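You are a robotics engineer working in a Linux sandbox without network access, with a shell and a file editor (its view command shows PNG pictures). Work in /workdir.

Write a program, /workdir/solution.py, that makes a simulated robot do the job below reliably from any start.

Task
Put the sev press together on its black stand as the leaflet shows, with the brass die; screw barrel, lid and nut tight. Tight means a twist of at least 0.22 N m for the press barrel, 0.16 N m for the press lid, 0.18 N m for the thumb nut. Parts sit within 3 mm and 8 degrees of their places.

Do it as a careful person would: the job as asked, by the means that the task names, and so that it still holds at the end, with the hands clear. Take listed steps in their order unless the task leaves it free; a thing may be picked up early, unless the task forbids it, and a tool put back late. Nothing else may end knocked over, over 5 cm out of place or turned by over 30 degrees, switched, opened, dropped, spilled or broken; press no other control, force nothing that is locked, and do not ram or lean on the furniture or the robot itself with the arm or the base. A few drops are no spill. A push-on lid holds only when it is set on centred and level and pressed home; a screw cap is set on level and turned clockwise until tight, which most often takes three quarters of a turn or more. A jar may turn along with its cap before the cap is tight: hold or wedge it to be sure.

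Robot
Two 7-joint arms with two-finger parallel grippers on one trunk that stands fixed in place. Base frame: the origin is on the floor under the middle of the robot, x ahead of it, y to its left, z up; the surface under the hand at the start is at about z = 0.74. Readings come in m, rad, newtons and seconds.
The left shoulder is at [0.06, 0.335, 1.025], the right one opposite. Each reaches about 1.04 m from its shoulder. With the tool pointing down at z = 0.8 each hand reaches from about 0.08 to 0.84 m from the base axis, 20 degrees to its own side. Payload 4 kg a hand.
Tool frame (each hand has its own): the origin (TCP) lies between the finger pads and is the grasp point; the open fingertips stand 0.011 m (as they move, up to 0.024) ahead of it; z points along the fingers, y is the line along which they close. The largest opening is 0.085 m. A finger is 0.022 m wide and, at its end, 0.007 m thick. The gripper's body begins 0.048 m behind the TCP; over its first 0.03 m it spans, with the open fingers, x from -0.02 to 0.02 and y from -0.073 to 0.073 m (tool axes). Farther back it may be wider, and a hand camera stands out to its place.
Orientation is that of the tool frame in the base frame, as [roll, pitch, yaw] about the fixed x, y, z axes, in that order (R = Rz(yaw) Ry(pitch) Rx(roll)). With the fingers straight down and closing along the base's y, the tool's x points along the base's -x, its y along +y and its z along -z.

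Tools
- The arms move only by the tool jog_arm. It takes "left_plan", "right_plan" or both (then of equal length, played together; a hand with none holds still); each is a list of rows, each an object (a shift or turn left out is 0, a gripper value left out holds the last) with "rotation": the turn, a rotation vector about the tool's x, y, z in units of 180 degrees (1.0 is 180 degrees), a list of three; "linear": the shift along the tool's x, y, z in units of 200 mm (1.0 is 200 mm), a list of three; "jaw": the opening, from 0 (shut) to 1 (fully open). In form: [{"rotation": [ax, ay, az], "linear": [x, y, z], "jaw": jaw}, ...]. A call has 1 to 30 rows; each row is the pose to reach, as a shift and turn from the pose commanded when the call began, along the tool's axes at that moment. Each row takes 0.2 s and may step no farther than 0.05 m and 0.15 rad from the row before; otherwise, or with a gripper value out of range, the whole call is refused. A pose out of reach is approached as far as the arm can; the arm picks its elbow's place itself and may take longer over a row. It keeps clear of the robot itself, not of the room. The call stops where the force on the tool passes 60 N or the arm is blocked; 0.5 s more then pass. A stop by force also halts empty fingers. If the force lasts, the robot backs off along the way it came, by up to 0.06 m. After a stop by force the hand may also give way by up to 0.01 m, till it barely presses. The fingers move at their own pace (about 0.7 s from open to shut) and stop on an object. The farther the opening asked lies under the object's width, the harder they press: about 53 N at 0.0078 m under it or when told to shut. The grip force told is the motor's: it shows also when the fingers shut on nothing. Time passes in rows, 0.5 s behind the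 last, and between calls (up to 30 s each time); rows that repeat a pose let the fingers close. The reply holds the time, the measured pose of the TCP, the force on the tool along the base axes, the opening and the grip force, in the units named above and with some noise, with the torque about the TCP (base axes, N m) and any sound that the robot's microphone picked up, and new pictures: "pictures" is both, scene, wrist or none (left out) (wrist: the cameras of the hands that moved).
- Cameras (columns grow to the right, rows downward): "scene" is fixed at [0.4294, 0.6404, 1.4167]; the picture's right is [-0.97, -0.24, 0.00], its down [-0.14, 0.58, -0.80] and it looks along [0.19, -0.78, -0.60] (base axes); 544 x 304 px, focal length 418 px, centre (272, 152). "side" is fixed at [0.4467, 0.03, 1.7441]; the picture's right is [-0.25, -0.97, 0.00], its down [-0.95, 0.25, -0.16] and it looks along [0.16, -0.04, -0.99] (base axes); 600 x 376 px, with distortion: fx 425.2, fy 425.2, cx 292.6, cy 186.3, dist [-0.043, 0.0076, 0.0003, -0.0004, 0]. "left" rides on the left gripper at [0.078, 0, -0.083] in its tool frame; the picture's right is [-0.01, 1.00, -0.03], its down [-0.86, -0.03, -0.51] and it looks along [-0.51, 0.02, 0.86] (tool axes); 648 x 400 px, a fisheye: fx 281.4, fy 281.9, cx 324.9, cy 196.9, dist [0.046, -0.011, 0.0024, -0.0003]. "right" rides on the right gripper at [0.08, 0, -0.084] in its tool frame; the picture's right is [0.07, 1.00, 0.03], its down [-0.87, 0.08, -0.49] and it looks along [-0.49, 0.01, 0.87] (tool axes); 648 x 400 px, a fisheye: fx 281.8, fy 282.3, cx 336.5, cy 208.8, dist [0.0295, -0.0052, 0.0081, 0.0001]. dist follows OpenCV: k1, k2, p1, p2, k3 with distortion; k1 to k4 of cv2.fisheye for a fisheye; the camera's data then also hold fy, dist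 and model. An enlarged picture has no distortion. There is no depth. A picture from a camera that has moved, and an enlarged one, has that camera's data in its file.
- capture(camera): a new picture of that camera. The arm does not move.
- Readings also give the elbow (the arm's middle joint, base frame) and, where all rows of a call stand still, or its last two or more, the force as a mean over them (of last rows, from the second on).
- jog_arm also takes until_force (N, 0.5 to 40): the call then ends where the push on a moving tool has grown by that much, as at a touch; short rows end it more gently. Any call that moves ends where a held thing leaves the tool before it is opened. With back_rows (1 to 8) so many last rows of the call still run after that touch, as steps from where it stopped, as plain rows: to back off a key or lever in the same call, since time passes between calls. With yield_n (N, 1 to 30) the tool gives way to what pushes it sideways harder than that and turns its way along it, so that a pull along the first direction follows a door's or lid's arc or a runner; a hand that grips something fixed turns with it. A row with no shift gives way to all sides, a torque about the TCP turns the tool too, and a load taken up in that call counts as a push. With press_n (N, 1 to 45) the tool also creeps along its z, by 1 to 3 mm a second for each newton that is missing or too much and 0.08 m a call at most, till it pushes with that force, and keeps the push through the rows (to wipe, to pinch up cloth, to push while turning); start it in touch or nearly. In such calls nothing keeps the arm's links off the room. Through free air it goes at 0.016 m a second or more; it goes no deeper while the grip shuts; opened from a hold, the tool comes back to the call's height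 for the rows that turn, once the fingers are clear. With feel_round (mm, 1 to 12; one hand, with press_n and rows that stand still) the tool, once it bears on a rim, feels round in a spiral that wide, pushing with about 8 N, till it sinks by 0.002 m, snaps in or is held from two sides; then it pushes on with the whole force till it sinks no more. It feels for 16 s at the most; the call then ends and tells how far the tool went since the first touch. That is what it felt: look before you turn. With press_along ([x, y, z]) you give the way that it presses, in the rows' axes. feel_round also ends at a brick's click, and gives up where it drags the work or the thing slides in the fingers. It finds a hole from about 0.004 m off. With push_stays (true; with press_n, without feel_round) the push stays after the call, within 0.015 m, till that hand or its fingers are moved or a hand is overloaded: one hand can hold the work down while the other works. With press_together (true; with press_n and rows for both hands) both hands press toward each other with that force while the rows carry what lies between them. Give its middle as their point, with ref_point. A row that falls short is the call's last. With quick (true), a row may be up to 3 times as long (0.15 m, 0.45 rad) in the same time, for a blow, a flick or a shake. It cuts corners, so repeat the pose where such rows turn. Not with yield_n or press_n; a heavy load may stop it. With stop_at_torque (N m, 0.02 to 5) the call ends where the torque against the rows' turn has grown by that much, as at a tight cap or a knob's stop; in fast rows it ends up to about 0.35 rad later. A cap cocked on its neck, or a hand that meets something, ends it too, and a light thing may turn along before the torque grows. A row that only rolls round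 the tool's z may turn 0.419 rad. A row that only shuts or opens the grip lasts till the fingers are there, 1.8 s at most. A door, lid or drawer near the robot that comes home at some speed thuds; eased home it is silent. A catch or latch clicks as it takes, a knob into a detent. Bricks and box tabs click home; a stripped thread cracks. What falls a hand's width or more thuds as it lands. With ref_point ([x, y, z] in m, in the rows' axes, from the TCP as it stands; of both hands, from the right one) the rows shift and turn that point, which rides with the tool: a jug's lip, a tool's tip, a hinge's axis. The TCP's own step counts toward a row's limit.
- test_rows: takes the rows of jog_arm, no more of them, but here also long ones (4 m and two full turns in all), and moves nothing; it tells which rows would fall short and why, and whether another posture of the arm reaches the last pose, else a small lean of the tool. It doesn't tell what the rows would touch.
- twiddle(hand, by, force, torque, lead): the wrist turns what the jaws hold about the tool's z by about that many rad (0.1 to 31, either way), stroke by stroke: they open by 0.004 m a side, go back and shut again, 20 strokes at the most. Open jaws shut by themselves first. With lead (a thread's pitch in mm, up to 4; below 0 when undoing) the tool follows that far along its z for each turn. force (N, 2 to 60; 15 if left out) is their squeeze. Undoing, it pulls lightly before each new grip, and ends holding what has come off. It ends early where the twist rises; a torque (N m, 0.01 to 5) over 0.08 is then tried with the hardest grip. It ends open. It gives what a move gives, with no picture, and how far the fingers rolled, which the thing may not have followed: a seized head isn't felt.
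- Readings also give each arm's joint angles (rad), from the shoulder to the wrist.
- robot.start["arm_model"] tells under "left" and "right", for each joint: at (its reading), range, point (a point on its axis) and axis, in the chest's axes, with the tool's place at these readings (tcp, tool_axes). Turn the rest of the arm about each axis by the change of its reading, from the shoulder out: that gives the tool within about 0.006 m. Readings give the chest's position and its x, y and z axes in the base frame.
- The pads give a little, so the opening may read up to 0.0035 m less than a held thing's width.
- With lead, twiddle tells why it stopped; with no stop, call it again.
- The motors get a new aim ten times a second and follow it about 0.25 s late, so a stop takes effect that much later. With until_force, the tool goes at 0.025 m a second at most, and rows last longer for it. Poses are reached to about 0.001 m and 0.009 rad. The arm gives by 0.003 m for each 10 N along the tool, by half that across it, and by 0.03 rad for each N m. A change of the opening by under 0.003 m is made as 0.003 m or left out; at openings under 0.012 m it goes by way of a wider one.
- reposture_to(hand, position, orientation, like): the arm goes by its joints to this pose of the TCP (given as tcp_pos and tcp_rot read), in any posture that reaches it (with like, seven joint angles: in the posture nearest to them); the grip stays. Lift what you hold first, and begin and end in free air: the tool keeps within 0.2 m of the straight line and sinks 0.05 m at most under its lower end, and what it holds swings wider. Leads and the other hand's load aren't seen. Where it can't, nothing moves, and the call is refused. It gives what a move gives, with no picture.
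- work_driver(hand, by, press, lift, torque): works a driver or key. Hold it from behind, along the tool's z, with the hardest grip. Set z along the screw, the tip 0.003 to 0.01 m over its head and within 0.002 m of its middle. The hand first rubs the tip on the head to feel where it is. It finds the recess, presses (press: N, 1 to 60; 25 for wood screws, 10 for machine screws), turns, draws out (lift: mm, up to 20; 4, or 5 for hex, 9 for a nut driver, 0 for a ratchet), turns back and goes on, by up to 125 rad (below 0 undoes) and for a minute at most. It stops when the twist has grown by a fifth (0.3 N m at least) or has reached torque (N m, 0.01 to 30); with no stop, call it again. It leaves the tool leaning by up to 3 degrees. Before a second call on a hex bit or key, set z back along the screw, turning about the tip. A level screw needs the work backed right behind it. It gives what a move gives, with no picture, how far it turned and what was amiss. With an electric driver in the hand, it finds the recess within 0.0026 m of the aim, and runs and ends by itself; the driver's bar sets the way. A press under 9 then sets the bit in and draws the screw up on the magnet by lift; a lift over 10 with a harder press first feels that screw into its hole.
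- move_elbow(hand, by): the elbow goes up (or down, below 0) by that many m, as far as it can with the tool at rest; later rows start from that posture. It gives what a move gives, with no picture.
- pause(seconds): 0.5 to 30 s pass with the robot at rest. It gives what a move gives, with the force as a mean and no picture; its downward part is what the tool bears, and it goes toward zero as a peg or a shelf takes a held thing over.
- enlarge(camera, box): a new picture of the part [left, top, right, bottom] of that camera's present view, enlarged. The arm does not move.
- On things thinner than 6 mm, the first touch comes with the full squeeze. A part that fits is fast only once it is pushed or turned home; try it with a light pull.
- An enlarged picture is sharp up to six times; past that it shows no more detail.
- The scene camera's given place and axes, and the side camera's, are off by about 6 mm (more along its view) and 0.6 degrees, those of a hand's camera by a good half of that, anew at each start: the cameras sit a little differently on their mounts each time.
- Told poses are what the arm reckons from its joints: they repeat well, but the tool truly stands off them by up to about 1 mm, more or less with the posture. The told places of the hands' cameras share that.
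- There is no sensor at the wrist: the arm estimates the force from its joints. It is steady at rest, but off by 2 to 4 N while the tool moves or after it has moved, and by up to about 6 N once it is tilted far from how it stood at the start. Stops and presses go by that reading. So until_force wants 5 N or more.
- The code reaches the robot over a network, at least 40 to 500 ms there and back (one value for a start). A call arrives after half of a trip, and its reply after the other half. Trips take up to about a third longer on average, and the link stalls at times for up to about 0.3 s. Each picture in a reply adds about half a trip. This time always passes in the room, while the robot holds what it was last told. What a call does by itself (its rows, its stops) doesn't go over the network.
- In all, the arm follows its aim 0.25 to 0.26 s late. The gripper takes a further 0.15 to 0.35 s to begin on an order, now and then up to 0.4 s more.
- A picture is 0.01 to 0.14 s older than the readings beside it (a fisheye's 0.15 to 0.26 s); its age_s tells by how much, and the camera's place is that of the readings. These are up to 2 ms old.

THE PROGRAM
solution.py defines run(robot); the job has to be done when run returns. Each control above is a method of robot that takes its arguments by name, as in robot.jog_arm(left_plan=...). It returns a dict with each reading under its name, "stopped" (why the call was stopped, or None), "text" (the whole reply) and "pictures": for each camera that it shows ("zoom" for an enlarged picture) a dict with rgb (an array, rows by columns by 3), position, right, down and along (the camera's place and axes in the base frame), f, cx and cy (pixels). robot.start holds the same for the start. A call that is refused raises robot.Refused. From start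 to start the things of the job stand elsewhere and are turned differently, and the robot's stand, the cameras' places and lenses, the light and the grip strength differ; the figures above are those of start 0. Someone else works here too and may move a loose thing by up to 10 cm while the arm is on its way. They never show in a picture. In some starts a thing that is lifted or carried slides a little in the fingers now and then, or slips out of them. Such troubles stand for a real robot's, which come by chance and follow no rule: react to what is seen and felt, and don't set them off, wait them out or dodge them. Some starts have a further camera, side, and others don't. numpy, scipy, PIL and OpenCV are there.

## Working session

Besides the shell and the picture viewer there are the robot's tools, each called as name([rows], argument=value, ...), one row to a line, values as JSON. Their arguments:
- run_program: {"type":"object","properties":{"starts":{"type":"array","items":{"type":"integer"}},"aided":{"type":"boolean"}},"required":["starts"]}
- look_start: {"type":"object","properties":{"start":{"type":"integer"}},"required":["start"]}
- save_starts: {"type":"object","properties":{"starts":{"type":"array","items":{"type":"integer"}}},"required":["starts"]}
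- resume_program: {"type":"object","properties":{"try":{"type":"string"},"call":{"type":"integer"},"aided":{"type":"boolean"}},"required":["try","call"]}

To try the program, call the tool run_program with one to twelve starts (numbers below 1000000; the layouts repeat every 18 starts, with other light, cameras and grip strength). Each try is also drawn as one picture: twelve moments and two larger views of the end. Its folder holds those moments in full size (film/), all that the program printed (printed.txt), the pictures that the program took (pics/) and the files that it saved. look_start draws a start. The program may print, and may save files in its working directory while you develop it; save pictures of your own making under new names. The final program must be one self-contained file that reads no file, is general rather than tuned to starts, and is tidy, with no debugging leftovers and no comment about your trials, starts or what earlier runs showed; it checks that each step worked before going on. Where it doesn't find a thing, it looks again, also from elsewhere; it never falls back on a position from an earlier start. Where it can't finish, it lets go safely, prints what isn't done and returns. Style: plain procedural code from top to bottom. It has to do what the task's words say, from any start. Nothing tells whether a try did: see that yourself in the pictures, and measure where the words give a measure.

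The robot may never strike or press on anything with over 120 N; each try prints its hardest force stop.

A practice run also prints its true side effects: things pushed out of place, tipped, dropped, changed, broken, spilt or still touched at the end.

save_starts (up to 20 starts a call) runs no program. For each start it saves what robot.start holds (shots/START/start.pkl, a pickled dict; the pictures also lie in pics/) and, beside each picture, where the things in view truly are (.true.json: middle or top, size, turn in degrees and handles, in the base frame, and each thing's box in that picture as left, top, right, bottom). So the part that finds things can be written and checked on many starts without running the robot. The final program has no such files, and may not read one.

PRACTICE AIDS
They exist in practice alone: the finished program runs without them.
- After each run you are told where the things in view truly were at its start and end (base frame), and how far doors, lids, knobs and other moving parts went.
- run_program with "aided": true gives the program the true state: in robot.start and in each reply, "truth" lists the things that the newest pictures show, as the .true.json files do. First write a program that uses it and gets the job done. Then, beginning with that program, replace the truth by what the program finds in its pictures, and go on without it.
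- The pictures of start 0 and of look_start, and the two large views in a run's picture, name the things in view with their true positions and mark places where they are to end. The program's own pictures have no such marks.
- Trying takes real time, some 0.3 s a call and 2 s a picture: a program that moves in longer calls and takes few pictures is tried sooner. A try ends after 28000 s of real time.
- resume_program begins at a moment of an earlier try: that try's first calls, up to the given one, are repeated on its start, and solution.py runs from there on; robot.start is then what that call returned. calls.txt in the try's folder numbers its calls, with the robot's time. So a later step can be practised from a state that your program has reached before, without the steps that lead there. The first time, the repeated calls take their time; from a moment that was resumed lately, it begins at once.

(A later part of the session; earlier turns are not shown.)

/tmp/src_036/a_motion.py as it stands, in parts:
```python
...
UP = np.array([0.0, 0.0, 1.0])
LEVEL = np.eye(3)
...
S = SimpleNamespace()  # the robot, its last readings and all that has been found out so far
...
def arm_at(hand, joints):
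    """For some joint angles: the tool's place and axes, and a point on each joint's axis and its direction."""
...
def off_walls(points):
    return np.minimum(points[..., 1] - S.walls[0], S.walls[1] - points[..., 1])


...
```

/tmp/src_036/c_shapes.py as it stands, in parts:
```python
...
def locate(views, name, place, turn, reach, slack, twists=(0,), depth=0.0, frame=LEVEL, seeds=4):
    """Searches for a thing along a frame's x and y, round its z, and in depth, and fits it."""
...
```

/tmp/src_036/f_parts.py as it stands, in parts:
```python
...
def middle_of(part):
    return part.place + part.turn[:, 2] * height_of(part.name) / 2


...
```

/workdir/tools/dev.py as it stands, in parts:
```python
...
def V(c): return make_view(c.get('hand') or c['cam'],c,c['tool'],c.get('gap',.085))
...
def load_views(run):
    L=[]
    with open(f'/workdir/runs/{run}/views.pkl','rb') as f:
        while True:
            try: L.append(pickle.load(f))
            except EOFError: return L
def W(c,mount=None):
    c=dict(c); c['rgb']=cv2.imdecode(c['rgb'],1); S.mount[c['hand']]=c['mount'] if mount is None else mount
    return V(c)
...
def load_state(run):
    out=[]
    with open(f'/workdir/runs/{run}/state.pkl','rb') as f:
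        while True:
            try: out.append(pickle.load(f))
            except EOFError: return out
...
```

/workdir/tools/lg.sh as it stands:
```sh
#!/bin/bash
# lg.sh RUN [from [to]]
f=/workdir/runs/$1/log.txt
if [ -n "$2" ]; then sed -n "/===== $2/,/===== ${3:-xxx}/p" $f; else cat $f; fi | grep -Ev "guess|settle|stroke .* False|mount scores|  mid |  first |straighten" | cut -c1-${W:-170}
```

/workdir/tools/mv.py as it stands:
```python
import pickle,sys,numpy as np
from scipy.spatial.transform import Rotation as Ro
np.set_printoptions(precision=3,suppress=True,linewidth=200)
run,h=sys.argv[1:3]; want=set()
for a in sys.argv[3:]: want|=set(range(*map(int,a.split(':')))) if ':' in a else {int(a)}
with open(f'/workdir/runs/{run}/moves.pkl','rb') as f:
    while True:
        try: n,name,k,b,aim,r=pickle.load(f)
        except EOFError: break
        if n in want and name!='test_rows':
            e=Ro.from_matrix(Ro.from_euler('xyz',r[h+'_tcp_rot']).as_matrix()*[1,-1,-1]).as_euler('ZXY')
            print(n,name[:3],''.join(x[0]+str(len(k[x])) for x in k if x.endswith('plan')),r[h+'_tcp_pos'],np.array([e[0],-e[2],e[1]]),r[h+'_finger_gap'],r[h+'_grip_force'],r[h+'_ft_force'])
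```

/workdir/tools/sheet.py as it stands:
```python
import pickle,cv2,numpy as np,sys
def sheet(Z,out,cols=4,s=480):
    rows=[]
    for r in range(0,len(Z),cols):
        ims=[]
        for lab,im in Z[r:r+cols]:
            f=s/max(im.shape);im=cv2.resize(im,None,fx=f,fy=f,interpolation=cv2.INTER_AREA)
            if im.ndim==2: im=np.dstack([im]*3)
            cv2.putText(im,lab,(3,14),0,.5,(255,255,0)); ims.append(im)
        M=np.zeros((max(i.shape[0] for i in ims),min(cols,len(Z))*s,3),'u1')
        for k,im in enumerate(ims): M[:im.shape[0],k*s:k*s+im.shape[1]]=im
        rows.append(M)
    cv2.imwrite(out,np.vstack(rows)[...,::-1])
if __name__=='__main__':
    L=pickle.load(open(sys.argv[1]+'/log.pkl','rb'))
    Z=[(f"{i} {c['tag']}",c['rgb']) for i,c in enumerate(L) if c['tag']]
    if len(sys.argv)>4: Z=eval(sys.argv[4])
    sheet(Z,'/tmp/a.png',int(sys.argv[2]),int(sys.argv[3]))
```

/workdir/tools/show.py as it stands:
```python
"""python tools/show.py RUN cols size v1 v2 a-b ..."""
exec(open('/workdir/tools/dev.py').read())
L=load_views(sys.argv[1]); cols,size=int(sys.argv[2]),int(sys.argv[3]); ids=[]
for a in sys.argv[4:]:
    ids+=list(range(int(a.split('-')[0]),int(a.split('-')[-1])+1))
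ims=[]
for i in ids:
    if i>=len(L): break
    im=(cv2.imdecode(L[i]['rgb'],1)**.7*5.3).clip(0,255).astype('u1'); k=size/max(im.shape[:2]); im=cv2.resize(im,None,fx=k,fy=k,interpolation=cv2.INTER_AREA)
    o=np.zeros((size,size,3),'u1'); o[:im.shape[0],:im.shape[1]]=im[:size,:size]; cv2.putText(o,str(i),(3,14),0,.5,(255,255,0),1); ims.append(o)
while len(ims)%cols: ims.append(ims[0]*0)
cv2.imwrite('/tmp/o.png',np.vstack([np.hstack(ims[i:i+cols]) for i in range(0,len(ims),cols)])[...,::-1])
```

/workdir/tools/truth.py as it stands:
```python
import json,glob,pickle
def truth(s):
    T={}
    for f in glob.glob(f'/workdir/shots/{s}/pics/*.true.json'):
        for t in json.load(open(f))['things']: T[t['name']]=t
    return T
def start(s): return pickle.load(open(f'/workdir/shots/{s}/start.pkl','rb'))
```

```bash
cd /workdir && sed -n '180,218p;305,325p' runs/036_start103/log.txt | cut -c1-200; python tools/mv.py 036_start103 right 555:563 800:805; python tools/mv.py 036_start103 left 555:563
```

```text
c527 v176 t1165 plan plunger False right 1.191 [0.4009 -0.194 0.7623 -0.9416 -0.7 0] [0.45 -0.19 0.85 -1.29 0.99 0] 0.044
c533 v177 t1174 last look plunger 0.715 [0.2 -2.45 -0.41]
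c534 v177 t1175 settle 0 [0.0802 0.1091 -0.0301]
c537 v178 t1178    true plunger [0.378, -0.167, 0.748] 97 -3
c537 v178 t1178   first 0.5552 [-1.82 0.19 2.12] -0.0056 0.0122 22.1
c538 v178 t1178 set down plunger [0.45 -0.19 0.87 -1.29 0.99 0]
c549 v186 t1205 guess plunger 0 [0.4607 -0.207 0.8134] 0.5707
c553 v187 t1220    true plunger [0.459, -0.207, 0.813] 0 98
c556 v188 t1223 inspect plunger [0.7262 0.0722] 0 [0.4603 -0.2069 0.8127] -0 0.7111
c556 v188 t1223 plan plunger True left 0.6133 [0.4568 -0.2025 0.8667 -0.9318 0.5 0] [0.667 0.0847 1.087 -0.389 0.4995 0] 0.0951
c561 v188 t1235 SHORT [-6.54 4.5 -4.93] 0.039
c562 v188 t1236    >> ['left hand out of reach, approached as far as the arm can: row 1 (row 1: the arm would meet the other arm; shor']
c563 v189 t1236 last look plunger 0.7287 [-1.109 -1.07 0.215]
c564 v189 t1237    >> ['left hand out of reach, approached as far as the arm can: row 1 (row 1: the arm would meet the other arm; shor']
c565 v189 t1238    >> ['left hand out of reach, approached as far as the arm can: row 1 (row 1: the arm would meet the other arm; shor']
c566 v189 t1239    >> ['left hand out of reach, approached as far as the arm can: row 1 (row 1: the arm would meet the other arm; shor']
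c567 v189 t1239    >> ['left hand out of reach, approached as far as the arm can: row 1 (row 1: the arm would meet the other arm; shor']
c567 v189 t1239 settle 3 [3.51 -3.04 -6.05]
c570 v190 t1244    true plunger [0.459, -0.208, 0.813] 0 98
c570 v190 t1244   first 0.5745 [-0.1533 0.0156 0.8381] 0.0006 0.0122 37.1
c571 v190 t1244 test left hand would fall short: row 1, 2, 3, 4, 5, 6, 7, 8, 9, 10, 11, 12, 13, 14, 15, 16, 17, 18, 19, 20, 21 (row 1: the arm would meet the other arm; sh
c572 v190 t1245    >> ['left hand out of reach, approached as far as the arm can: row 1 (row 1: the arm would meet the other arm; shor']
c572 v190 t1245 SHORT [-183.3 -329.4 -207.2] 0.4254
c573 v190 t1246    >> ['left hand out of reach, approached as far as the arm can: row 1 (row 1: the arm would meet the other arm; shor']
c574 v191 t1246    true plunger [0.459, -0.21, 0.828] 0 98
c574 v191 t1246 aim barrel 0.7791 [-0.5027 0.2572 0.1817]
c576 v192 t1247    >> ['left hand out of reach, approached as far as the arm can: row 1 (row 1: the arm would meet the other arm; shor']
c577 v193 t1247 load plunger 0.6691 0.6677 0.0122 36.7
c577 v193 t1247   raw change [0.64 0.5 -1.32] 0.0023
c577 v193 t1247   change [0.0505 0.4694 -0.49] 0.0023
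c577 v193 t1247   mid [0.459 -0.2101 0.8284]
c578 v193 t1249    >> ['left hand out of reach, approached as far as the arm can: row 1 (row 1: the arm would meet the other arm; shor']
c579 v193 t1250    >> ['left hand out of reach, approached as far as the arm can: row 1 (row 1: the arm would meet the other arm; shor']
c580 v193 t1251    >> ['left hand out of reach, approached as far as the arm can: row 1 (row 1: the arm would meet the other arm; shor']
c581 v193 t1252    >> ['left hand out of reach, approached as far as the arm can: row 1 (row 1: the arm would meet the other arm; shor']
c581 v193 t1252 settle 3 [212.1 292.2 179.7]
c582 v193 t1253    >> ['left hand out of reach, approached as far as the arm can: row 2 (row 2: the arm would meet the other arm; shor']
c582 v193 t1253 TROUBLE row 1 steps farther than a row can; nothing moved
c583 v193 t1253 test left hand would fall short: row 1 (row 1: the arm would meet the other arm; short by 0.02 m and 0.0 rad; another posture of the arm reaches the last p
c758 v238 t1506 DROP lid [-24.75 -68.67 284.3]
c759 v238 t1508    >> ['heard: thud']
c759 v238 t1508 TROUBLE deliberate drop lid
c760 v238 t1509    >> ['heard: thud, thud']
c761 v238 t1513 straighten left 1.2 [0.0668, 0.371, 1.444]
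c764 v238 t1519 straighten right 1.2 [0.0758, -0.2879, 1.4429]
c764 v238 t1519 ===== lid real 2255 cpu 429
c771 v240 t1527 on press lid 0.2971 [-0.59 0.51 177.4] 0.0181 -0
c776 v248 t1542 guess lid 0 [0.2765 -0.1544 0.7449] 0.5896
c784 v250 t1554 inspect lid [0.6195 0.8097 0.204] 3.142 [0.2761 -0.1552 0.7437] 0.0243 0.9496
c784 v250 t1554 plan lid False right 9.505 [0.28 -0.15 0.76 1.7 -0.7 0] [0.47 -0.19 0.77 2.37 1.1 0] 0.014
c788 v250 t1560 straighten right 1.2 [0.076, -0.284, 1.4428]
c794 v251 t1567 last look lid 0.616 [-0.8704 -1.04 0.0015]
c798 v251 t1571 settle 3 [-0.5423 -0.2237 -0.5379]
c801 v252 t1574    true lid [0.275, -0.156, 0.744] 180 -125
c801 v252 t1574   first 0.86 [-1.9 0.17 2.99] -0.0215 0.0589 28.5
c802 v252 t1574 set down lid [0.47 -0.19 0.79 2.37 1.1 0]
c804 v252 t1583    >> ['the right upper arm leant on something, up to 70 N', 'stopped in row 27 (right hand): the arm was blocked (upper arm on something outside); the commanded pose is no']
c804 v252 t1583    ELBOW 0.5662 [0.3831, -0.4879, 1.244]
c804 v252 t1583 TROUBLE the right arm was stopped on its way: stopped in row 27 (right hand): the arm was blocked (upper arm on something outside); the commanded pose is now the measured one
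c807 v252 t1583 test right hand would fall short: row 26 (row 26: joint 4, 6 at its end (1 is at the shoulder); short by 0.022 m and 5.568 rad; another posture of the arm 
555 jog r8 [0.4141, -0.0889, 0.9785] [0.307 0.148 0.   ] 0.0851 0.1 [1.3, -1.3, -0.2]
557 jog r9 [0.4592, -0.2116, 1.0601] [0.003 0.3   0.002] 0.0851 0.0 [0.2, -0.5, 0.2]
560 jog l12 [0.4593, -0.2115, 1.0601] [0.003 0.3   0.002] 0.0851 0.0 [0.0, -0.3, -0.3]
561 jog l11 [0.462, -0.2172, 1.0609] [-0.011  0.302 -0.002] 0.0835 0.0 [4.2, -12.3, -0.1]
562 jog l2 [0.464, -0.2189, 1.0626] [-0.017  0.305  0.002] 0.0832 0.1 [7.9, -14.0, 3.0]
800 jog r1 [0.2752, -0.1523, 0.7585] [ 1.694 -0.702  0.001] 0.0589 28.5 [1.1, -0.8, 0.7]
804 jog r30 [0.468, -0.1759, 1.094] [ 2.4    1.089 -0.003] 0.0589 28.9 [1.2, -4.0, -3.0]
555 jog r8 [0.4596, 0.3675, 1.0606] [-0.009  0.304  0.008] 0.0848 0.0 [1.5, -0.6, 0.5]
557 jog r9 [0.4596, 0.3674, 1.0606] [-0.009  0.304  0.008] 0.0848 0.1 [0.6, -0.2, 0.8]
560 jog l12 [0.4547, 0.0551, 0.9771] [-0.519  0.412  0.008] 0.0301 0.1 [2.1, -1.7, 0.6]
561 jog l11 [0.4503, -0.198, 0.8918] [-0.94   0.545 -0.006] 0.0301 0.1 [-2.4, 11.5, -0.3]
562 jog l2 [0.4521, -0.1997, 0.8932] [-0.934  0.534 -0.003] 0.0301 0.0 [-8.0, 12.0, -2.6]
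```

```bash
cd /workdir && sed -n '/===== nut/,$p' runs/036_start103/log.txt | grep -Ev "guess|settle|straighten" | cut -c1-150 | awk 'NR<18 || /stroke/&&NR>46 || !/stroke/' | head -60; sed -n '/===== barrel/,/===== plunger/p' runs/036_start106/log.txt | tail -22 | cut -c1-170
```

```text
c1537 v478 t2705 ===== nut real 3556 cpu 610
c1545 v487 t2721    true nut [0.646, -0.146, 0.741] 0 57
c1548 v488 t2724 inspect nut [0.7714 0.2861] 0 [0.6484 -0.1454 0.7406] -0 0.9851
c1548 v488 t2724 plan nut True right 0.4424 [0.6452 -0.1482 0.7632 0.7123 0.4 0] [0.6697 0.081 1.04 0.5992 0.3992 0] 0.0319
c1552 v489 t2729 last look nut 0.5615 [-1.028 -0.2504 0.0252]
c1559 v490 t2737   first 0.5858 [-0.2085 -0.1907 -0.3766] -0.0171 0.0272 20.9
c1562 v491 t2742    true nut [0.653, 0.038, 1.017] 0 50
c1562 v491 t2742 aim stud 0.8413 [-0.8064 0.3181 0.0119]
c1565 v493 t2744    true nut [0.672, 0.083, 1.017] 0 50
c1565 v493 t2744 load nut 0.641 0.7255 0.0272 21.6
c1565 v493 t2744   raw change [0.4142 0.2642 -0.0777] -0.0034
c1565 v493 t2744   change [0.1383 0.2826 0.2396] -0.0034
c1565 v493 t2744   mid [0.6719 0.0834 1.017]
c1570 v493 t2751 down nut 0 0.2422 True [1.6, -1.9, 0.9]
c1575 v494 t2756    true nut [0.673, 0.082, 0.983] 0 50
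c1578 v495 t2758 on press nut 0.7562 [-0.13 -0.83 244.7] 0.0231 -0
c1578 v495 t2758   handle 0.6165 94.98 94.11
c1594 v496 t2790    true nut [0.672, 0.082, 0.983] 0 50
c1594 v496 t2790 last look nut 0.6993 [-0.4653 0.5434 -0.0542]
c1707 v496 t3052 stroke 37.8 False 0.0739 35.7 0.0113
c1711 v496 t3062 stroke 39.2 False -0.0433 35.5 0.0112
c1715 v496 t3071 stroke 40.6 False 0.1039 35 0.0109
c1719 v496 t3081 stroke 42 False 0.0567 34.2 0.0113
c1723 v496 t3091 stroke 43.4 False -0.0819 37 0.0109
c1727 v496 t3100 stroke 44.8 False -0.0401 35.6 0.012
c1731 v496 t3110 stroke 46.2 False 0.0165 36.8 0.012
c1735 v496 t3120 stroke 47.6 False -0.0508 37.1 0.012
c1739 v496 t3130 stroke 49 False 0.1639 36.6 0.012
c1743 v496 t3140 stroke 50.4 False 0.4888 36.9 0.012
c1747 v496 t3149 stroke 51.8 False 0.4402 36.4 0.012
c1751 v496 t3161 stroke 53.2 False 0.0229 17.3 0.012
c1755 v496 t3171 stroke 54.6 False 0.0763 17.4 0.012
c1759 v496 t3183 stroke 56 False -0.0787 16.9 0.012
c1763 v496 t3194 stroke 57.4 False 0.0015 17.5 0.012
c1767 v496 t3205 stroke 58.8 False -0.0378 17.5 0.012
c1771 v496 t3217 stroke 60.2 False 0.1167 20.9 0.012
c1771 v496 t3217 TROUBLE the nut did not come tight
c1777 v496 t3239 ===== nut real 4979 cpu 620
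c1781 v497 t3245    true nut [0.671, 0.083, 0.974] 0 177
c1784 v498 t3247 on press nut 0.6874 [-2.3 0.33 235.4] 0.0306 0.0001
c1784 v498 t3247   handle 0.5659 93.53 94.11
c1794 v498 t3268 stroke [-1.69 0.01 -1.79 0.65]
c1798 v499 t3276    true nut [0.672, 0.083, 0.974] 0 178
c1798 v499 t3276 last look nut 0.5079 [2.08 -0.38 -0.11]
c1807 v499 t3293 stroke 1.8 False 0.0487 20.1 0.0082
c1811 v499 t3304 stroke 3.6 False 0.582 35.1 0.0079
c1815 v499 t3316 stroke 5.4 False 0.291 30.6 0.0077
c1819 v499 t3326 stroke 7.2 False 0.1873 34.5 0.0076
c1823 v499 t3337 stroke 9 False 0.2329 33.8 0.0074
c1835 v500 t3365    true nut [0.672, 0.082, 0.974] 0 61
c1838 v501 t3367 on press nut 0.6636 [0.04 -0.77 232.8] 0.0246 0.0001
c1838 v501 t3367   handle 0.5554 93.71 94.11
c1843 v501 t3379 end real 5316 cpu 625
c261 v109 t605 down barrel 0 0.079 True [4.5, 1.2, 2.5]
c268 v109 t616 SHORT [-2.05 -1.09 -0.34] 0.0037
c270 v110 t618    true barrel [0.634, 0.058, 0.886] 0 159
c273 v111 t621 on press barrel 0.8685 [0.06 0.02 77.26] 0.0006 0.0001
c273 v111 t621 stroke [-2.23 0.55 -1.45 0.5]
c275 v112 t626 last look barrel 0.8151 [0.2808 -0.1009 0.2711]
c279 v112 t630 settle 3 [-0.7572 -0.1914 0.6423]
c284 v112 t642 stroke 2 False -0.01 49.6 0.004
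c288 v112 t652 stroke 4 False -0.0282 35.9 0.004
c292 v112 t663 stroke 6 False -0.0305 29.2 0.0048
c296 v112 t674 stroke 8 False 0.0738 42.4 0.004
c300 v112 t685 stroke 10 False -0.0733 36.3 0.004
c304 v112 t695 stroke 12 False 0.0153 35.6 0.004
c308 v112 t706 stroke 14 False 0.0222 42.1 0.004
c312 v112 t717 stroke 16 False 0.4891 40 0.004
c316 v112 t728 stroke 18 False 0.7666 42.3 0.004
c320 v112 t740 stroke 20 False -0.0395 40 0.004
c324 v112 t751 stroke 22 False -0.1798 43.2 0.012
c328 v112 t762 stroke 24 False 1.86 74.5 0.012
c334 v113 t769    true barrel [0.634, 0.058, 0.878] 0 -39
c337 v114 t771 on press barrel 0.8673 [0.15 0.13 70.19] 0.0005 -0
c337 v114 t771 ===== plunger real 1474 cpu 247
```

```bash
cd /workdir && cat > /tmp/mv2.py <<'E'
import pickle,sys,numpy as np
from scipy.spatial.transform import Rotation as Ro
np.set_printoptions(precision=3,suppress=True,linewidth=200)
run,h=sys.argv[1:3]; want=set()
for a in sys.argv[3:]: want|=set(range(*map(int,a.split(':')))) if ':' in a else {int(a)}
with open(f'/workdir/runs/{run}/moves.pkl','rb') as f:
    while True:
        try: n,name,k,b,aim,r=pickle.load(f)
        except EOFError: break
        if n in want and name!='test_rows':
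            e=Ro.from_matrix(Ro.from_euler('xyz',r[h+'_tcp_rot']).as_matrix()*[1,-1,-1]).as_euler('ZXY')
            print(n,''.join(x[0]+str(len(k[x])) for x in k if x.endswith('plan')),r[h+'_tcp_pos'],round(e[0],3),r[h+'_finger_gap'],r[h+'_grip_force'],r[h+'_ft_force'],r[h+'_torque'])
E
python /tmp/mv2.py 036_start106 right 313:329 | cut -c1-130; python /tmp/mv2.py 036_start103 right 1744:1753 | cut -c1-130;  python /tmp/mv2.py 036_start103 left 1744:1753 | cut -c1-130; ls runs/036_start106
```

```text
313 l16 [0.46, -0.2289, 1.0599] 0.001 0.0852 0.2 [-0.1, -0.3, -0.3] [0.06, 0.0, 0.09]
314 l1 [0.46, -0.2289, 1.06] 0.001 0.0852 0.1 [-0.2, -0.5, -0.2] [0.1, 0.0, 0.09]
315 l17 [0.4601, -0.2288, 1.06] 0.001 0.0852 0.0 [0.9, -1.3, 0.5] [0.26, 0.27, 0.08]
316 l1 [0.4601, -0.2288, 1.06] 0.001 0.0852 0.1 [0.8, -1.2, 0.5] [0.26, 0.24, 0.09]
317 l16 [0.46, -0.2289, 1.0599] 0.001 0.0852 0.1 [0.5, -0.2, 0.0] [0.01, 0.22, 0.02]
318 l1 [0.46, -0.2288, 1.06] 0.001 0.0852 0.1 [0.5, -0.1, 0.0] [0.0, 0.21, 0.04]
319 l17 [0.4601, -0.2288, 1.0599] 0.001 0.0852 0.1 [0.3, -1.2, -1.0] [0.2, 0.02, 0.09]
320 l1 [0.4601, -0.2288, 1.06] 0.001 0.0852 0.1 [0.4, -1.2, -0.9] [0.21, 0.05, 0.08]
321 l16 [0.46, -0.2289, 1.0599] 0.001 0.0852 0.1 [0.7, -1.2, -0.9] [0.17, 0.16, 0.12]
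322 l1 [0.4601, -0.2288, 1.06] 0.001 0.0852 0.0 [0.7, -1.2, -1.0] [0.15, 0.19, 0.13]
323 l17 [0.4602, -0.2288, 1.0599] 0.001 0.0852 0.0 [1.5, -2.0, -0.6] [0.34, 0.24, 0.19]
324 l1 [0.46, -0.2288, 1.06] 0.001 0.0852 0.0 [1.5, -2.1, -0.6] [0.34, 0.26, 0.2]
325 l16 [0.46, -0.2289, 1.0599] 0.001 0.0852 0.0 [0.5, -1.7, -0.4] [0.31, 0.14, 0.11]
326 l1 [0.4601, -0.2289, 1.0599] 0.001 0.0852 0.1 [0.5, -1.6, -0.4] [0.33, 0.13, 0.12]
327 l17 [0.46, -0.2289, 1.06] 0.001 0.0852 0.1 [-1.3, -1.5, -0.4] [0.22, -0.09, 0.13]
328 l1 [0.46, -0.2288, 1.06] 0.001 0.0852 0.0 [-1.2, -1.5, -0.4] [0.19, -0.09, 0.15]
1744 r11 [0.6708, 0.0751, 0.9991] 1.602 0.039 0.1 [1.9, -1.2, -1.5] [0.38, 0.55, 0.21]
1745 r1 [0.6719, 0.0741, 0.9995] 1.598 0.0282 36.8 [3.9, -2.8, -1.1] [0.25, 0.49, 0.12]
1746 r17 [0.6643, 0.0809, 1.0] 0.211 0.0272 36.4 [3.9, 0.0, -1.0] [0.03, 0.3, 0.78]
1747 r1 [0.6641, 0.0798, 0.9996] 0.202 0.039 0.0 [2.7, -0.1, -1.0] [0.0, 0.35, 0.37]
1748 r11 [0.6711, 0.0751, 0.9996] 1.602 0.039 0.1 [-0.1, -1.7, -2.1] [0.46, 0.24, 0.0]
1749 r1 [0.6717, 0.0747, 1.0] 1.6 0.0282 37.2 [1.8, -1.7, -1.4] [0.52, 0.24, -0.07]
1750 r17 [0.6586, 0.0803, 1.0056] 0.204 0.0195 17.3 [-10.2, -5.6, 7.2] [0.08, 0.32, 0.38]
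1751 r1 [0.6587, 0.0807, 1.0075] 0.202 0.0387 0.1 [0.8, 0.3, -0.4] [0.13, 0.09, 0.27]
1752 r11 [0.6709, 0.0742, 0.9994] 1.605 0.0387 0.0 [1.0, -2.2, -2.6] [0.63, 0.46, 0.15]
1744 r11 [0.6678, 0.1395, 0.9642] -1.501 0.0221 28.8 [1.1, 1.8, 3.2] [0.43, 0.12, -0.1]
1745 r1 [0.6676, 0.1397, 0.9641] -1.501 0.0221 29.1 [-0.3, 2.6, 3.1] [0.45, 0.09, -0.11]
1746 r17 [0.6681, 0.1395, 0.9642] -1.508 0.0221 28.6 [2.8, 0.7, 3.6] [0.4, 0.13, -0.35]
1747 r1 [0.6677, 0.1394, 0.9642] -1.5 0.0221 28.6 [0.8, 0.9, 3.0] [0.44, 0.15, 0.01]
1748 r11 [0.6678, 0.1395, 0.9642] -1.498 0.0221 28.7 [0.8, 1.1, 2.9] [0.48, 0.14, 0.03]
1749 r1 [0.6676, 0.1394, 0.9642] -1.502 0.0221 29.0 [0.1, 1.0, 2.6] [0.52, 0.04, 0.01]
1750 r17 [0.6688, 0.1402, 0.9644] -1.493 0.0221 28.3 [3.7, 2.7, 2.9] [0.22, -0.05, 0.24]
1751 r1 [0.6679, 0.1397, 0.9645] -1.5 0.0221 28.4 [1.4, 1.9, 2.3] [0.31, -0.07, -0.01]
1752 r11 [0.6679, 0.1397, 0.9645] -1.5 0.0221 28.4 [1.5, 1.6, 2.2] [0.3, -0.06, -0.01]
calls.txt
film
film.png
log.txt
moves.pkl
pics
printed.txt
solution.py
state.pkl
views.pkl
```

```bash
cd /workdir && python /tmp/mv2.py 036_start106 left 310:329 | cut -c1-130; python /tmp/mv2.py 036_start103 right 1753:1756 | cut -c1-130
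```

```text
310 l1 [0.6299, 0.0553, 0.9219] 0.551 0.0508 42.4 [2.5, 0.4, 2.3] [-0.3, 0.23, -0.2]
311 l17 [0.6335, 0.0629, 0.9213] -1.434 0.0504 40.0 [-0.5, 3.4, 1.4] [-0.01, -0.34, 0.49]
312 l1 [0.6328, 0.062, 0.9209] -1.453 0.0616 0.0 [1.6, 1.8, 2.0] [-0.04, 0.16, 0.01]
313 l16 [0.63, 0.0557, 0.9206] 0.553 0.0616 0.0 [2.3, 1.2, 1.3] [-0.18, 0.28, -0.06]
314 l1 [0.63, 0.0554, 0.9207] 0.551 0.0504 36.4 [1.7, 1.4, 0.9] [-0.53, -0.1, -0.35]
315 l17 [0.6335, 0.0626, 0.9206] -1.428 0.0508 42.3 [2.1, 4.0, 1.8] [-0.02, 0.0, 0.73]
316 l1 [0.633, 0.0618, 0.9202] -1.447 0.062 0.0 [-0.7, 1.4, 1.9] [-0.09, -0.12, -0.05]
317 l16 [0.6299, 0.056, 0.9205] 0.55 0.062 0.0 [3.3, 0.6, 2.4] [-0.23, 0.56, -0.09]
318 l1 [0.63, 0.0556, 0.9205] 0.547 0.0508 43.0 [4.4, -0.2, 3.5] [0.25, 1.03, 0.42]
319 l17 [0.6336, 0.0627, 0.9205] -1.439 0.0508 40.0 [3.9, 5.2, 2.8] [-0.32, 0.52, -0.17]
320 l1 [0.6334, 0.0619, 0.9204] -1.451 0.0624 0.1 [2.6, 2.2, 2.8] [0.02, 0.23, -0.14]
321 l16 [0.6294, 0.0552, 0.9203] 0.554 0.0624 0.0 [0.6, 0.4, 1.4] [-0.15, 0.21, 0.04]
322 l1 [0.6296, 0.0553, 0.9207] 0.551 0.0508 42.4 [2.2, 0.8, 1.8] [-0.44, 0.02, -0.43]
323 l17 [0.6335, 0.0629, 0.9206] -1.442 0.0508 43.2 [4.4, 2.1, 2.2] [0.04, 0.7, -0.23]
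324 l1 [0.6333, 0.0627, 0.9205] -1.443 0.0624 0.1 [0.5, 1.0, 2.5] [0.12, 0.13, -0.07]
325 l16 [0.6297, 0.056, 0.9199] 0.547 0.062 0.0 [2.7, -0.5, 1.9] [-0.04, 0.42, 0.02]
326 l1 [0.63, 0.0555, 0.9203] 0.554 0.0508 75.3 [7.4, 0.4, 3.1] [0.43, 1.56, 0.8]
327 l17 [0.6333, 0.0624, 0.9216] -1.387 0.0508 74.5 [-0.6, 0.4, 2.3] [-0.15, 0.41, 1.83]
328 l1 [0.6326, 0.0626, 0.9209] -1.445 0.062 0.2 [-0.3, -0.5, 1.2] [0.18, 0.03, -0.03]
1753 r1 [0.6717, 0.0739, 0.9994] 1.601 0.0282 36.8 [3.4, -1.2, -2.0] [0.52, 0.44, 0.14]
1754 r17 [0.6587, 0.0804, 1.006] 0.203 0.0195 17.4 [-8.1, -5.8, 6.7] [0.0, 0.38, 0.4]
1755 r1 [0.6586, 0.0805, 1.0054] 0.202 0.039 0.1 [1.9, 0.1, -1.1] [0.02, 0.23, 0.26]
```

```bash
cd /workdir && for p in die ring barrel plunger lid buffer handle washer nut; do echo -n "$p last: "; cat runs/03[3-6]_*/log.txt | grep "last look $p" | awk '{printf "%d\n",$7*100}' | sort -n | head -12 | tr '\n' ' '; echo -n " | load: "; cat runs/03[3-6]_*/log.txt | grep " load $p" | awk '{printf "%d\n",($6>$7?$6:$7)*100}' | sort -n | head -8 | tr '\n' ' '; echo; done; cat /tmp/t20.py | head -40
```

```text
die last: 63 64 68 69 70 72 73 73 74 75 75 76  | load: 54 60 60 60 64 64 64 66 
ring last: 24 25 26 27 27 29 30 32 32 33 33 33  | load: 49 61 64 69 71 71 71 72 
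barrel last: 51 53 56 58 59 61 61 62 62 63 65 66  | load: 44 45 46 47 52 52 54 54 
plunger last: 46 48 48 50 54 56 65 67 68 70 70 71  | load: 38 41 46 48 51 53 53 54 
lid last: 1 61 62 63 66 66 68 69 69 69 70 71  | load: 82 83 85 85 86 87 87 87 
buffer last: 52 54 56 58 60 61 64 66 67 67 67 68  | load: 58 61 62 67 67 70 71 71 
handle last: 40 56 66 72 86 90 90 90 91 92 92 92  | load: 74 75 76 76 82 82 83 84 
washer last: 25 77 77 78 78 79 79 81 81 82 82 82  | load: 18 69 72 76 77 78 79 79 
nut last: 0 5 28 33 37 39 40 41 42 45 46 47  | load: 48 52 57 57 58 61 62 62 
exec(open('/workdir/tools/dev.py').read())
import re,collections
name=sys.argv[1]; D=[]
for run in [r for r in __import__('os').listdir('runs') if r.startswith('032')]:
    L=load_views(run); ST=load_state(run); seen=set()
    for l in open(f'/workdir/runs/{run}/log.txt'):
        m=re.match(r'c\d+ v(\d+) t\d+ inspect '+name+r' \[(.*?)\] (\S+) \[(.*?)\] (\S+)',l)
        m2=re.match(r'c\d+ v(\d+) t\d+ on press '+name+r' (\S+) \[(.*?)\]',l)
        if not(m or m2): continue
        i=int((m or m2)[1]); t=L[i]['truth'].get(name) or L[i-1]['truth'].get(name)
        if m: mid=np.array(m[4].split(),float); turn=spin(float(m[5]))@tilted(float(m[3])); kind='edge' if float(m[3]) else 'flat'
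        else: mid=L[i]['axis'][L[i]['hand']]+np.array(m2[3].split(),float)/1e3+UP*height_of(name)/2; turn=LEVEL; kind='press'
        true=bool(t and np.linalg.norm(t['centre']-mid)<.008); key=kind,*np.round(mid/.01)
        if key not in seen and (true or m2 or name=='buffer'): D.append((kind+('' if true else '-FALSE'),[L[i-1],L[i]],mid,turn))
        seen.add(key)
src=open('/workdir/src/b_vision.py').read()
for sm,sec in eval(sys.argv[2]):
    exec(src.replace('else 1.2)','else %s)'%sm)); SECTIONS[name]=sec or SECTIONS[name]; R=collections.defaultdict(list)
    for kind,cs,mid,turn in D:
        f=locate([W(c) for c in cs],name,mid-turn[:,2]*height_of(name)/2,turn,.004,[.003,.003,.002,.01,.01,.05],seeds=2); R[kind].append(round(f.score*100))
    print(sm,sec,*[f'{k} {sorted(v)}' for k,v in sorted(R.items())],sep='\n   ')
```

```bash
cd /workdir && cat > /tmp/t30.py <<'E'
exec(open('/workdir/tools/dev.py').read())
import re,os
src=open('/workdir/src/b_vision.py').read()
D=[]
for run in sorted(r for r in os.listdir('runs') if r[:3] in('035','036')):
    lines=open(f'/workdir/runs/{run}/log.txt').read().split('\n')
    if not any('last look nut' in l for l in lines): continue
    L=load_views(run)
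    for l in lines:
        m=re.match(r'c\d+ v(\d+) t\d+ last look nut (\S+)',l)
        if m:
            c=L[int(m[1])]; t=c['truth'].get('nut')
            if t and t['tilt'] in(0,1,179,180): D.append((run,int(m[1]),c,np.array(t['centre']),float(m[2])))
for run,i,c,mid,sc in D:
    out=[]
    for k in (1,.56):
        d=dict(c); im=cv2.imdecode(c['rgb'],1)
        v=W(c)
        if k!=1:
            im2=cv2.resize(im,None,fx=k,fy=k,interpolation=cv2.INTER_LINEAR); kk=im2.shape[1]/im.shape[1]
            d.update(rgb=im2,f=c['f']*kk,cx=c['cx']*kk,cy=c['cy']*kk); v=V(d)
        f=locate([v],'nut',mid-UP*.006,LEVEL,.005,[0.003, 0.003, 0.0003, 0.002, 0.002, 0.02]); out.append((round(f.score,2),((middle_of(f)-mid)*1e3)[:2].round(1)))
    print(run,i,sc,'press' if mid[2]>.9 else 'table',*out)
E
python /tmp/t30.py
```

```text
035_start10 181 0.5517 table (np.float64(0.56), array([-0.7,  0. ])) (np.float64(0.69), array([-0.8, -0.1]))
035_start10 197 0.5108 table (np.float64(0.52), array([-0.5,  0.6])) (np.float64(0.72), array([-0.5,  0.5]))
035_start10 204 0.5596 press (np.float64(0.5), array([-0.2,  0. ])) (np.float64(0.68), array([ 0.4, -0.6]))
035_start11 181 0.5726 table (np.float64(0.57), array([-0.2, -0.6])) (np.float64(0.71), array([-0.2, -0.5]))
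035_start11 188 0.3779 press (np.float64(0.45), array([-0.5,  0.3])) (np.float64(0.58), array([-0.5,  0.3]))
035_start13 203 0.5662 table (np.float64(0.59), array([ 0.6, -0.3])) (np.float64(0.74), array([ 0.7, -0.2]))
035_start13 210 0.6825 press (np.float64(0.66), array([ 0.3, -0.6])) (np.float64(0.82), array([ 0.5, -0.6]))
035_start15 181 0.8023 table (np.float64(0.8), array([ 0.5, -0.8])) (np.float64(0.88), array([ 0.6, -0.8]))
035_start15 188 0.4731 press (np.float64(0.52), array([-0.2, -0.7])) (np.float64(0.63), array([ 0. , -0.3]))
035_start16 213 0.6007 table (np.float64(0.63), array([0.1, 0.5])) (np.float64(0.73), array([0.1, 0.8]))
035_start16 220 0.7058 press (np.float64(0.7), array([0.3, 0.2])) (np.float64(0.83), array([0.2, 0.2]))
035_start6 197 0.5037 table (np.float64(0.53), array([0.2, 0.8])) (np.float64(0.67), array([0.2, 0.8]))
035_start6 204 0.653 press (np.float64(0.62), array([-0.1,  0.5])) (np.float64(0.81), array([0. , 0.6]))
035_start8 191 0.5996 table (np.float64(0.63), array([-0.5, -0.4])) (np.float64(0.74), array([-0.5, -0.4]))
035_start8 198 0.7415 press (np.float64(0.71), array([ 0.4, -1. ])) (np.float64(0.83), array([ 0.5, -0.9]))
035_start9 226 0.5317 table (np.float64(0.53), array([-0.5, -1.2])) (np.float64(0.73), array([-0.4, -1. ]))
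035_start9 233 0.4787 press (np.float64(0.46), array([-0.3, -0.5])) (np.float64(0.62), array([-0.3, -0.5]))
036_start101 286 0.0087 table (np.float64(0.0), array([-5. , -0.5])) (np.float64(0.0), array([-5. , -0.5]))
036_start101 301 0.5553 table (np.float64(0.57), array([ 0.1, -0.8])) (np.float64(0.72), array([ 0.1, -0.8]))
036_start103 489 0.5615 table (np.float64(0.56), array([1.6, 0.3])) (np.float64(0.7), array([1.6, 0.4]))
036_start103 496 0.6993 press (np.float64(0.69), array([0.9, 0.7])) (np.float64(0.81), array([0.9, 0.7]))
036_start103 499 0.5079 press (np.float64(0.57), array([ 0.4, -0.2])) (np.float64(0.71), array([ 0.4, -0.2]))
036_start104 40 0.05 table (np.float64(0.0), array([-5. , -0.5])) (np.float64(0.0), array([-5. , -0.5]))
036_start104 487 0.6788 table (np.float64(0.66), array([-0.6, -0.4])) (np.float64(0.78), array([-0.6, -0.4]))
036_start104 499 0.608 table (np.float64(0.6), array([-0.4,  0.1])) (np.float64(0.76), array([-0.5,  0.1]))
036_start104 515 0.5555 table (np.float64(0.56), array([-0.7,  0.5])) (np.float64(0.74), array([-0.7,  0.5]))
036_start104 522 0.4655 press (np.float64(0.5), array([-0.8, -0.6])) (np.float64(0.64), array([-0.8, -0.6]))
036_start104 525 0.6432 press (np.float64(0.7), array([-0.5, -0.7])) (np.float64(0.83), array([-0.5, -0.9]))
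036_start105 383 0.4284 table (np.float64(0.48), array([-0.5, -2.1])) (np.float64(0.65), array([-1. , -1.8]))
036_start105 411 0.3325 table (np.float64(0.34), array([0.1, 0.5])) (np.float64(0.54), array([ 0.5, -0.1]))
036_start105 426 0.4084 table (np.float64(0.41), array([-0.3, -0.4])) (np.float64(0.61), array([-0.4,  0.7]))
036_start105 433 0.4973 press (np.float64(0.45), array([ 0.5, -0.4])) (np.float64(0.65), array([ 0.5, -0.4]))
036_start105 436 0.285 press (np.float64(0.3), array([-0.6, -0.4])) (np.float64(0.47), array([-0.8, -0.2]))
036_start105 439 0.4722 press (np.float64(0.47), array([0.2, 0.3])) (np.float64(0.71), array([0.2, 0.3]))
036_start109 270 0.5519 table (np.float64(0.55), array([-0.4,  0.7])) (np.float64(0.7), array([-0.4,  0.7]))
036_start109 286 0.4585 table (np.float64(0.48), array([-0.4, -0.6])) (np.float64(0.69), array([-0.4, -0.7]))
036_start109 293 0.397 press (np.float64(0.43), array([-0.7, -2.3])) (np.float64(0.61), array([-0.6, -2.3]))
036_start109 296 0.4195 press (np.float64(0.43), array([-0.7, -1.2])) (np.float64(0.61), array([-0.8, -1.4]))
```

```bash
cd /workdir && cat > /tmp/t31.py <<'E'
exec(open('/workdir/tools/dev.py').read())
np.set_printoptions(precision=3,suppress=True,linewidth=200)
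run='036_start103'; ST=load_state(run); vars(S).update(ST[0][2]); print(S.walls,S.middle); print(np.array(S.arms['right']['range']).T)
with open(f'/workdir/runs/{run}/moves.pkl','rb') as f:
    while True:
        try: n,name,k,b,aim,r=pickle.load(f)
        except EOFError: break
        if n in(803,804,906) :
            print(n,name,b['right'],r.get('right_joint angles'),r.get('right_elbow'),r['text'][:200] if name=='test_rows' else '')
            if name!='jog_arm': continue
            place,turn=aim['right']; joints=np.array(b['right'])
            for i,row in enumerate(k['right_plan']):
                P=place+turn@np.array(row['linear'])*.2; T=turn@Rotation.from_rotvec(np.array(row['rotation'])*np.pi).as_matrix()
                for share in (3,2,1,1):
                    p,t,points,lines=arm_at('right',joints)
                    miss=np.r_[P-p,Rotation.from_matrix(T@t.T).as_rotvec()]
                    effect=np.hstack([np.cross(lines,p-points),lines])
                    joints+=effect@np.linalg.solve(effect.T@effect+1e-4*np.eye(6),miss/share)
                if i%3==2: print(i,joints,points[3])
E
python /tmp/t31.py
```

```text
[-0.534  0.818] 0.07825966016155414
[[-3.054 -2.199 -3.054  0.035 -3.054 -2.042 -3.054]
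 [ 3.054  2.199  3.054  2.531  3.054  2.042  3.054]]
803 test_rows [1.491, 0.955, 0.579, 1.962, -0.042, 0.89, 0.742] None None every row is in reach
804 jog_arm [1.491, 0.955, 0.579, 1.962, -0.042, 0.89, 0.742] [-0.431, 1.037, -1.101, 0.977, -0.161, 1.927, 1.817] [0.3831, -0.4879, 1.244] 
2 [1.467 0.737 0.624 2.049 0.019 0.858 0.834] [ 0.096 -0.047  1.334]
5 [ 1.041  0.507  0.437  2.205 -0.062  0.532  1.296] [ 0.169 -0.155  1.392]
8 [ 0.283  0.515 -0.013  2.13  -0.364  0.561  2.054] [ 0.26  -0.278  1.391]
11 [-0.104  0.758 -0.188  1.824 -0.45   0.946  2.46 ] [ 0.346 -0.366  1.331]
14 [-0.198  0.913 -0.24   1.499 -0.437  1.375  2.502] [ 0.384 -0.401  1.284]
17 [-0.216  0.763 -0.271  1.351 -0.474  1.678  2.363] [ 0.341 -0.397  1.33 ]
20 [-0.218  0.693 -0.3    1.079 -0.565  1.999  2.163] [ 0.32  -0.393  1.35 ]
23 [-0.215  0.833 -0.324  0.934 -0.629  2.127  2.133] [ 0.361 -0.402  1.31 ]
26 [-0.219  0.944 -0.295  1.124 -0.518  1.903  2.352] [ 0.39  -0.409  1.273]
29 [-0.208  1.125 -0.266  1.174 -0.456  1.721  2.496] [ 0.429 -0.414  1.208]
906 jog_arm [1.328, 1.03, 0.562, 1.649, -0.082, 1.145, 0.702] [-0.447, 1.089, -1.365, 0.84, -0.044, 2.016, 1.592] [0.389, -0.4989, 1.226] 
2 [ 1.266  0.767  0.557  1.858 -0.049  0.919  0.877] [ 0.154 -0.051  1.325]
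5 [ 0.884  0.558  0.349  2.051 -0.157  0.601  1.345] [ 0.206 -0.16   1.381]
8 [ 0.241  0.575 -0.043  2.02  -0.413  0.618  2.035] [ 0.283 -0.281  1.378]
11 [-0.114  0.8   -0.207  1.758 -0.469  0.974  2.423] [ 0.358 -0.37   1.319]
14 [-0.208  0.939 -0.258  1.461 -0.444  1.385  2.475] [ 0.39  -0.405  1.275]
17 [-0.226  0.787 -0.29   1.321 -0.48   1.679  2.336] [ 0.348 -0.402  1.324]
20 [-0.227  0.715 -0.322  1.053 -0.57   1.995  2.136] [ 0.326 -0.397  1.344]
23 [-0.226  0.843 -0.346  0.919 -0.621  2.125  2.117] [ 0.363 -0.406  1.307]
26 [-0.231  0.953 -0.316  1.11  -0.509  1.902  2.337] [ 0.391 -0.414  1.27 ]
29 [-0.221  1.133 -0.285  1.16  -0.445  1.722  2.481] [ 0.43  -0.419  1.205]
```

```bash
cd /workdir && cat > /tmp/t32.py <<'E'
exec(open('/workdir/tools/dev.py').read())
import os
np.set_printoptions(precision=3,suppress=True,linewidth=200)
from multiprocessing import Pool
def job(run):
    ST=load_state(run); vars(S).update(ST[0][2]); out=[]
    if 'walls' not in ST[0][2]: S.walls=np.array([S.middle-.61,.818])
    with open(f'/workdir/runs/{run}/moves.pkl','rb') as f:
        while True:
            try: n,name,k,b,aim,r=pickle.load(f)
            except EOFError: break
            h='right'
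            if name!='jog_arm' or len(k.get(h+'_plan',[]))<4 or 'linear' not in k[h+'_plan'][0] or 'until_force' in k: continue
            place,turn=aim[h]; joints=np.array(b[h]); lo,hi=np.array(S.arms[h]['range']).T
            ex0=np.maximum(np.maximum(joints-hi,lo-joints)+.15,0); ex=0; worst=9; w0=9; jj=-1
            for i,row in enumerate(k[h+'_plan']):
                P=place+turn@np.array(row['linear'])*.2; T=turn@Rotation.from_rotvec(np.array(row['rotation'])*np.pi).as_matrix()
                for share in (3,2,1,1):
                    p,t,points,lines=arm_at(h,joints)
                    miss=np.r_[P-p,Rotation.from_matrix(T@t.T).as_rotvec()]
                    effect=np.hstack([np.cross(lines,p-points),lines])
                    joints+=effect@np.linalg.solve(effect.T@effect+1e-4*np.eye(6),miss/share)
                e=np.maximum(joints-hi,lo-joints)+.15-ex0
                if e.max()>ex: ex=e.max(); jj=e.argmax()+1
                worst=min(worst,off_walls(points[3])-.6*ex); w0=min(w0,off_walls(points[3]))
            out.append((run,n,jj,ex,w0,worst,off_walls(points[3])-off_walls(np.array(r[h+'_elbow']))))
    return out
R=sum(Pool(4).map(job,sorted(r for r in os.listdir('runs') if r[:3] in('035','036'))),[])
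print(len(R),sum(x[3]>0 for x in R))
for x in R:
    if x[5]<.085 or x[6]>.04: print(x[0],x[1],x[2],np.array(x[3:]))
E
nproc; time python /tmp/t32.py | head -70
```

```text
2
3882 13
035_start10 224 -1 [0.    0.214 0.214 0.304]
035_start10 229 -1 [0.    0.214 0.214 0.079]
035_start10 260 -1 [0.    0.136 0.136 0.042]
035_start10 371 -1 [0.    0.242 0.242 0.282]
035_start10 755 -1 [0.    0.286 0.286 0.102]
035_start10 760 -1 [0.    0.287 0.287 0.142]
035_start11 367 -1 [0.    0.234 0.234 0.263]
035_start11 438 -1 [0.    0.253 0.253 0.07 ]
035_start11 553 -1 [0.    0.253 0.253 0.058]
035_start13 574 -1 [0.    0.338 0.338 0.191]
035_start13 579 -1 [0.    0.337 0.337 0.191]
035_start13 888 -1 [0.    0.186 0.186 0.088]
035_start13 893 -1 [0.    0.185 0.185 0.148]
035_start13 898 -1 [0.    0.184 0.184 0.146]
035_start13 903 -1 [0.    0.184 0.184 0.122]
035_start13 908 -1 [0.    0.185 0.185 0.12 ]
035_start13 913 -1 [0.    0.185 0.185 0.125]
035_start13 918 -1 [0.    0.186 0.186 0.124]
035_start13 923 -1 [0.    0.187 0.187 0.135]
035_start13 928 -1 [0.    0.186 0.186 0.148]
035_start13 933 -1 [0.    0.185 0.185 0.124]
035_start13 938 -1 [0.    0.186 0.186 0.148]
035_start16 456 -1 [0.    0.333 0.333 0.206]
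035_start16 461 -1 [0.    0.332 0.332 0.208]
035_start16 531 -1 [0.    0.23  0.23  0.045]
035_start16 763 -1 [0.    0.152 0.152 0.063]
035_start16 780 -1 [0.    0.148 0.148 0.155]
035_start16 785 -1 [0.    0.148 0.148 0.16 ]
035_start6 724 -1 [0.    0.214 0.214 0.162]
035_start6 741 -1 [0.    0.209 0.209 0.149]
035_start6 746 -1 [0.    0.208 0.208 0.147]
035_start6 751 -1 [0.    0.209 0.209 0.151]
036_start101 694 -1 [0.    0.257 0.257 0.059]
036_start103 504 -1 [0.    0.348 0.348 0.065]
036_start103 804 6 [ 0.316  0.12  -0.07   0.074]
036_start103 826 -1 [ 0.     0.046  0.046 -0.   ]
036_start103 906 6 [ 0.314  0.115 -0.073  0.08 ]
036_start104 1159 6 [0.268 0.248 0.088 0.042]
036_start105 236 -1 [0.    0.29  0.29  0.045]
036_start105 842 5 [ 0.341  0.268  0.063 -0.233]
036_start107 770 6 [ 0.221  0.127 -0.003  0.011]
036_start109 418 -1 [0.    0.269 0.269 0.067]
036_start109 898 -1 [0.    0.262 0.262 0.056]
real	0m12.719s
user	0m22.719s
sys	0m0.154s
```

```bash
cd /workdir && python tools/show.py 036_start102 4 400 215-218 227-228 && cp /tmp/o.png /tmp/o1.png && python tools/show.py 036_start107 4 400 215-216 225-226 235-238; W=150 tools/lg.sh 036_start102 handle | tail -32
```

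```text
c603 v192 t1273 ===== handle real 2049 cpu 261
c612 v201 t1298    true handle [0.469, 0.024, 0.747] 0 170
c615 v202 t1301 inspect handle [0.9142 0.5605] 0 [0.4693 0.0235 0.7468] 1.394 0.9933
c615 v202 t1301 plan handle True left 2.744 [0.4671 0.0239 0.7654 -0.177 0.2 0] [0.6444 0.1102 1.041 0.4358 0.1996 0] 0.021
c619 v203 t1307 last look handle 0.8603 [-0.9465 -0.1388 0.1638]
c628 v204 t1321 DROP handle [-71.83 -10.8 284.9]
c629 v204 t1322    >> ['heard: thud']
c629 v204 t1322 TROUBLE deliberate drop handle
c634 v204 t1334 ===== handle real 2103 cpu 266
c638 v205 t1341    true handle [0.215, -0.135, 0.749] 90 91
c641 v206 t1344 on press handle 0.2144 [0.98 -0.62 246.3] 0.0367 1.48
c654 v216 t1377 inspect handle [0.3839 0.5769] 1.571 [0.2193 -0.1473 0.7488] 0.0087 0.3962
c654 v216 t1377 plan handle False right 4.762 [0.22 -0.14 0.76 1.58 -0.7 0] [0.4526 -0.1332 0.7773 0.5095 -0.23 1] 0.0122
c660 v217 t1385 last look handle 0.5687 [0.11 2.75 -0.02]
c667 v218 t1394    true handle [0.219, -0.135, 0.749] 90 91
c668 v218 t1394 set down handle [0.4383 -0.1077 0.7973 0.5095 -0.23 -1]
c683 v227 t1433    true handle [0.468, -0.116, 0.749] 90 59
c686 v228 t1437 inspect handle [0.5101 0.6423] 1.571 [0.4901 -0.1149 0.7481] 2.602 0.4409
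c686 v228 t1437 LOST there is no way to take the handle [0.468, -0.116, 0.749]
c690 v228 t1449 end real 2221 cpu 283
```

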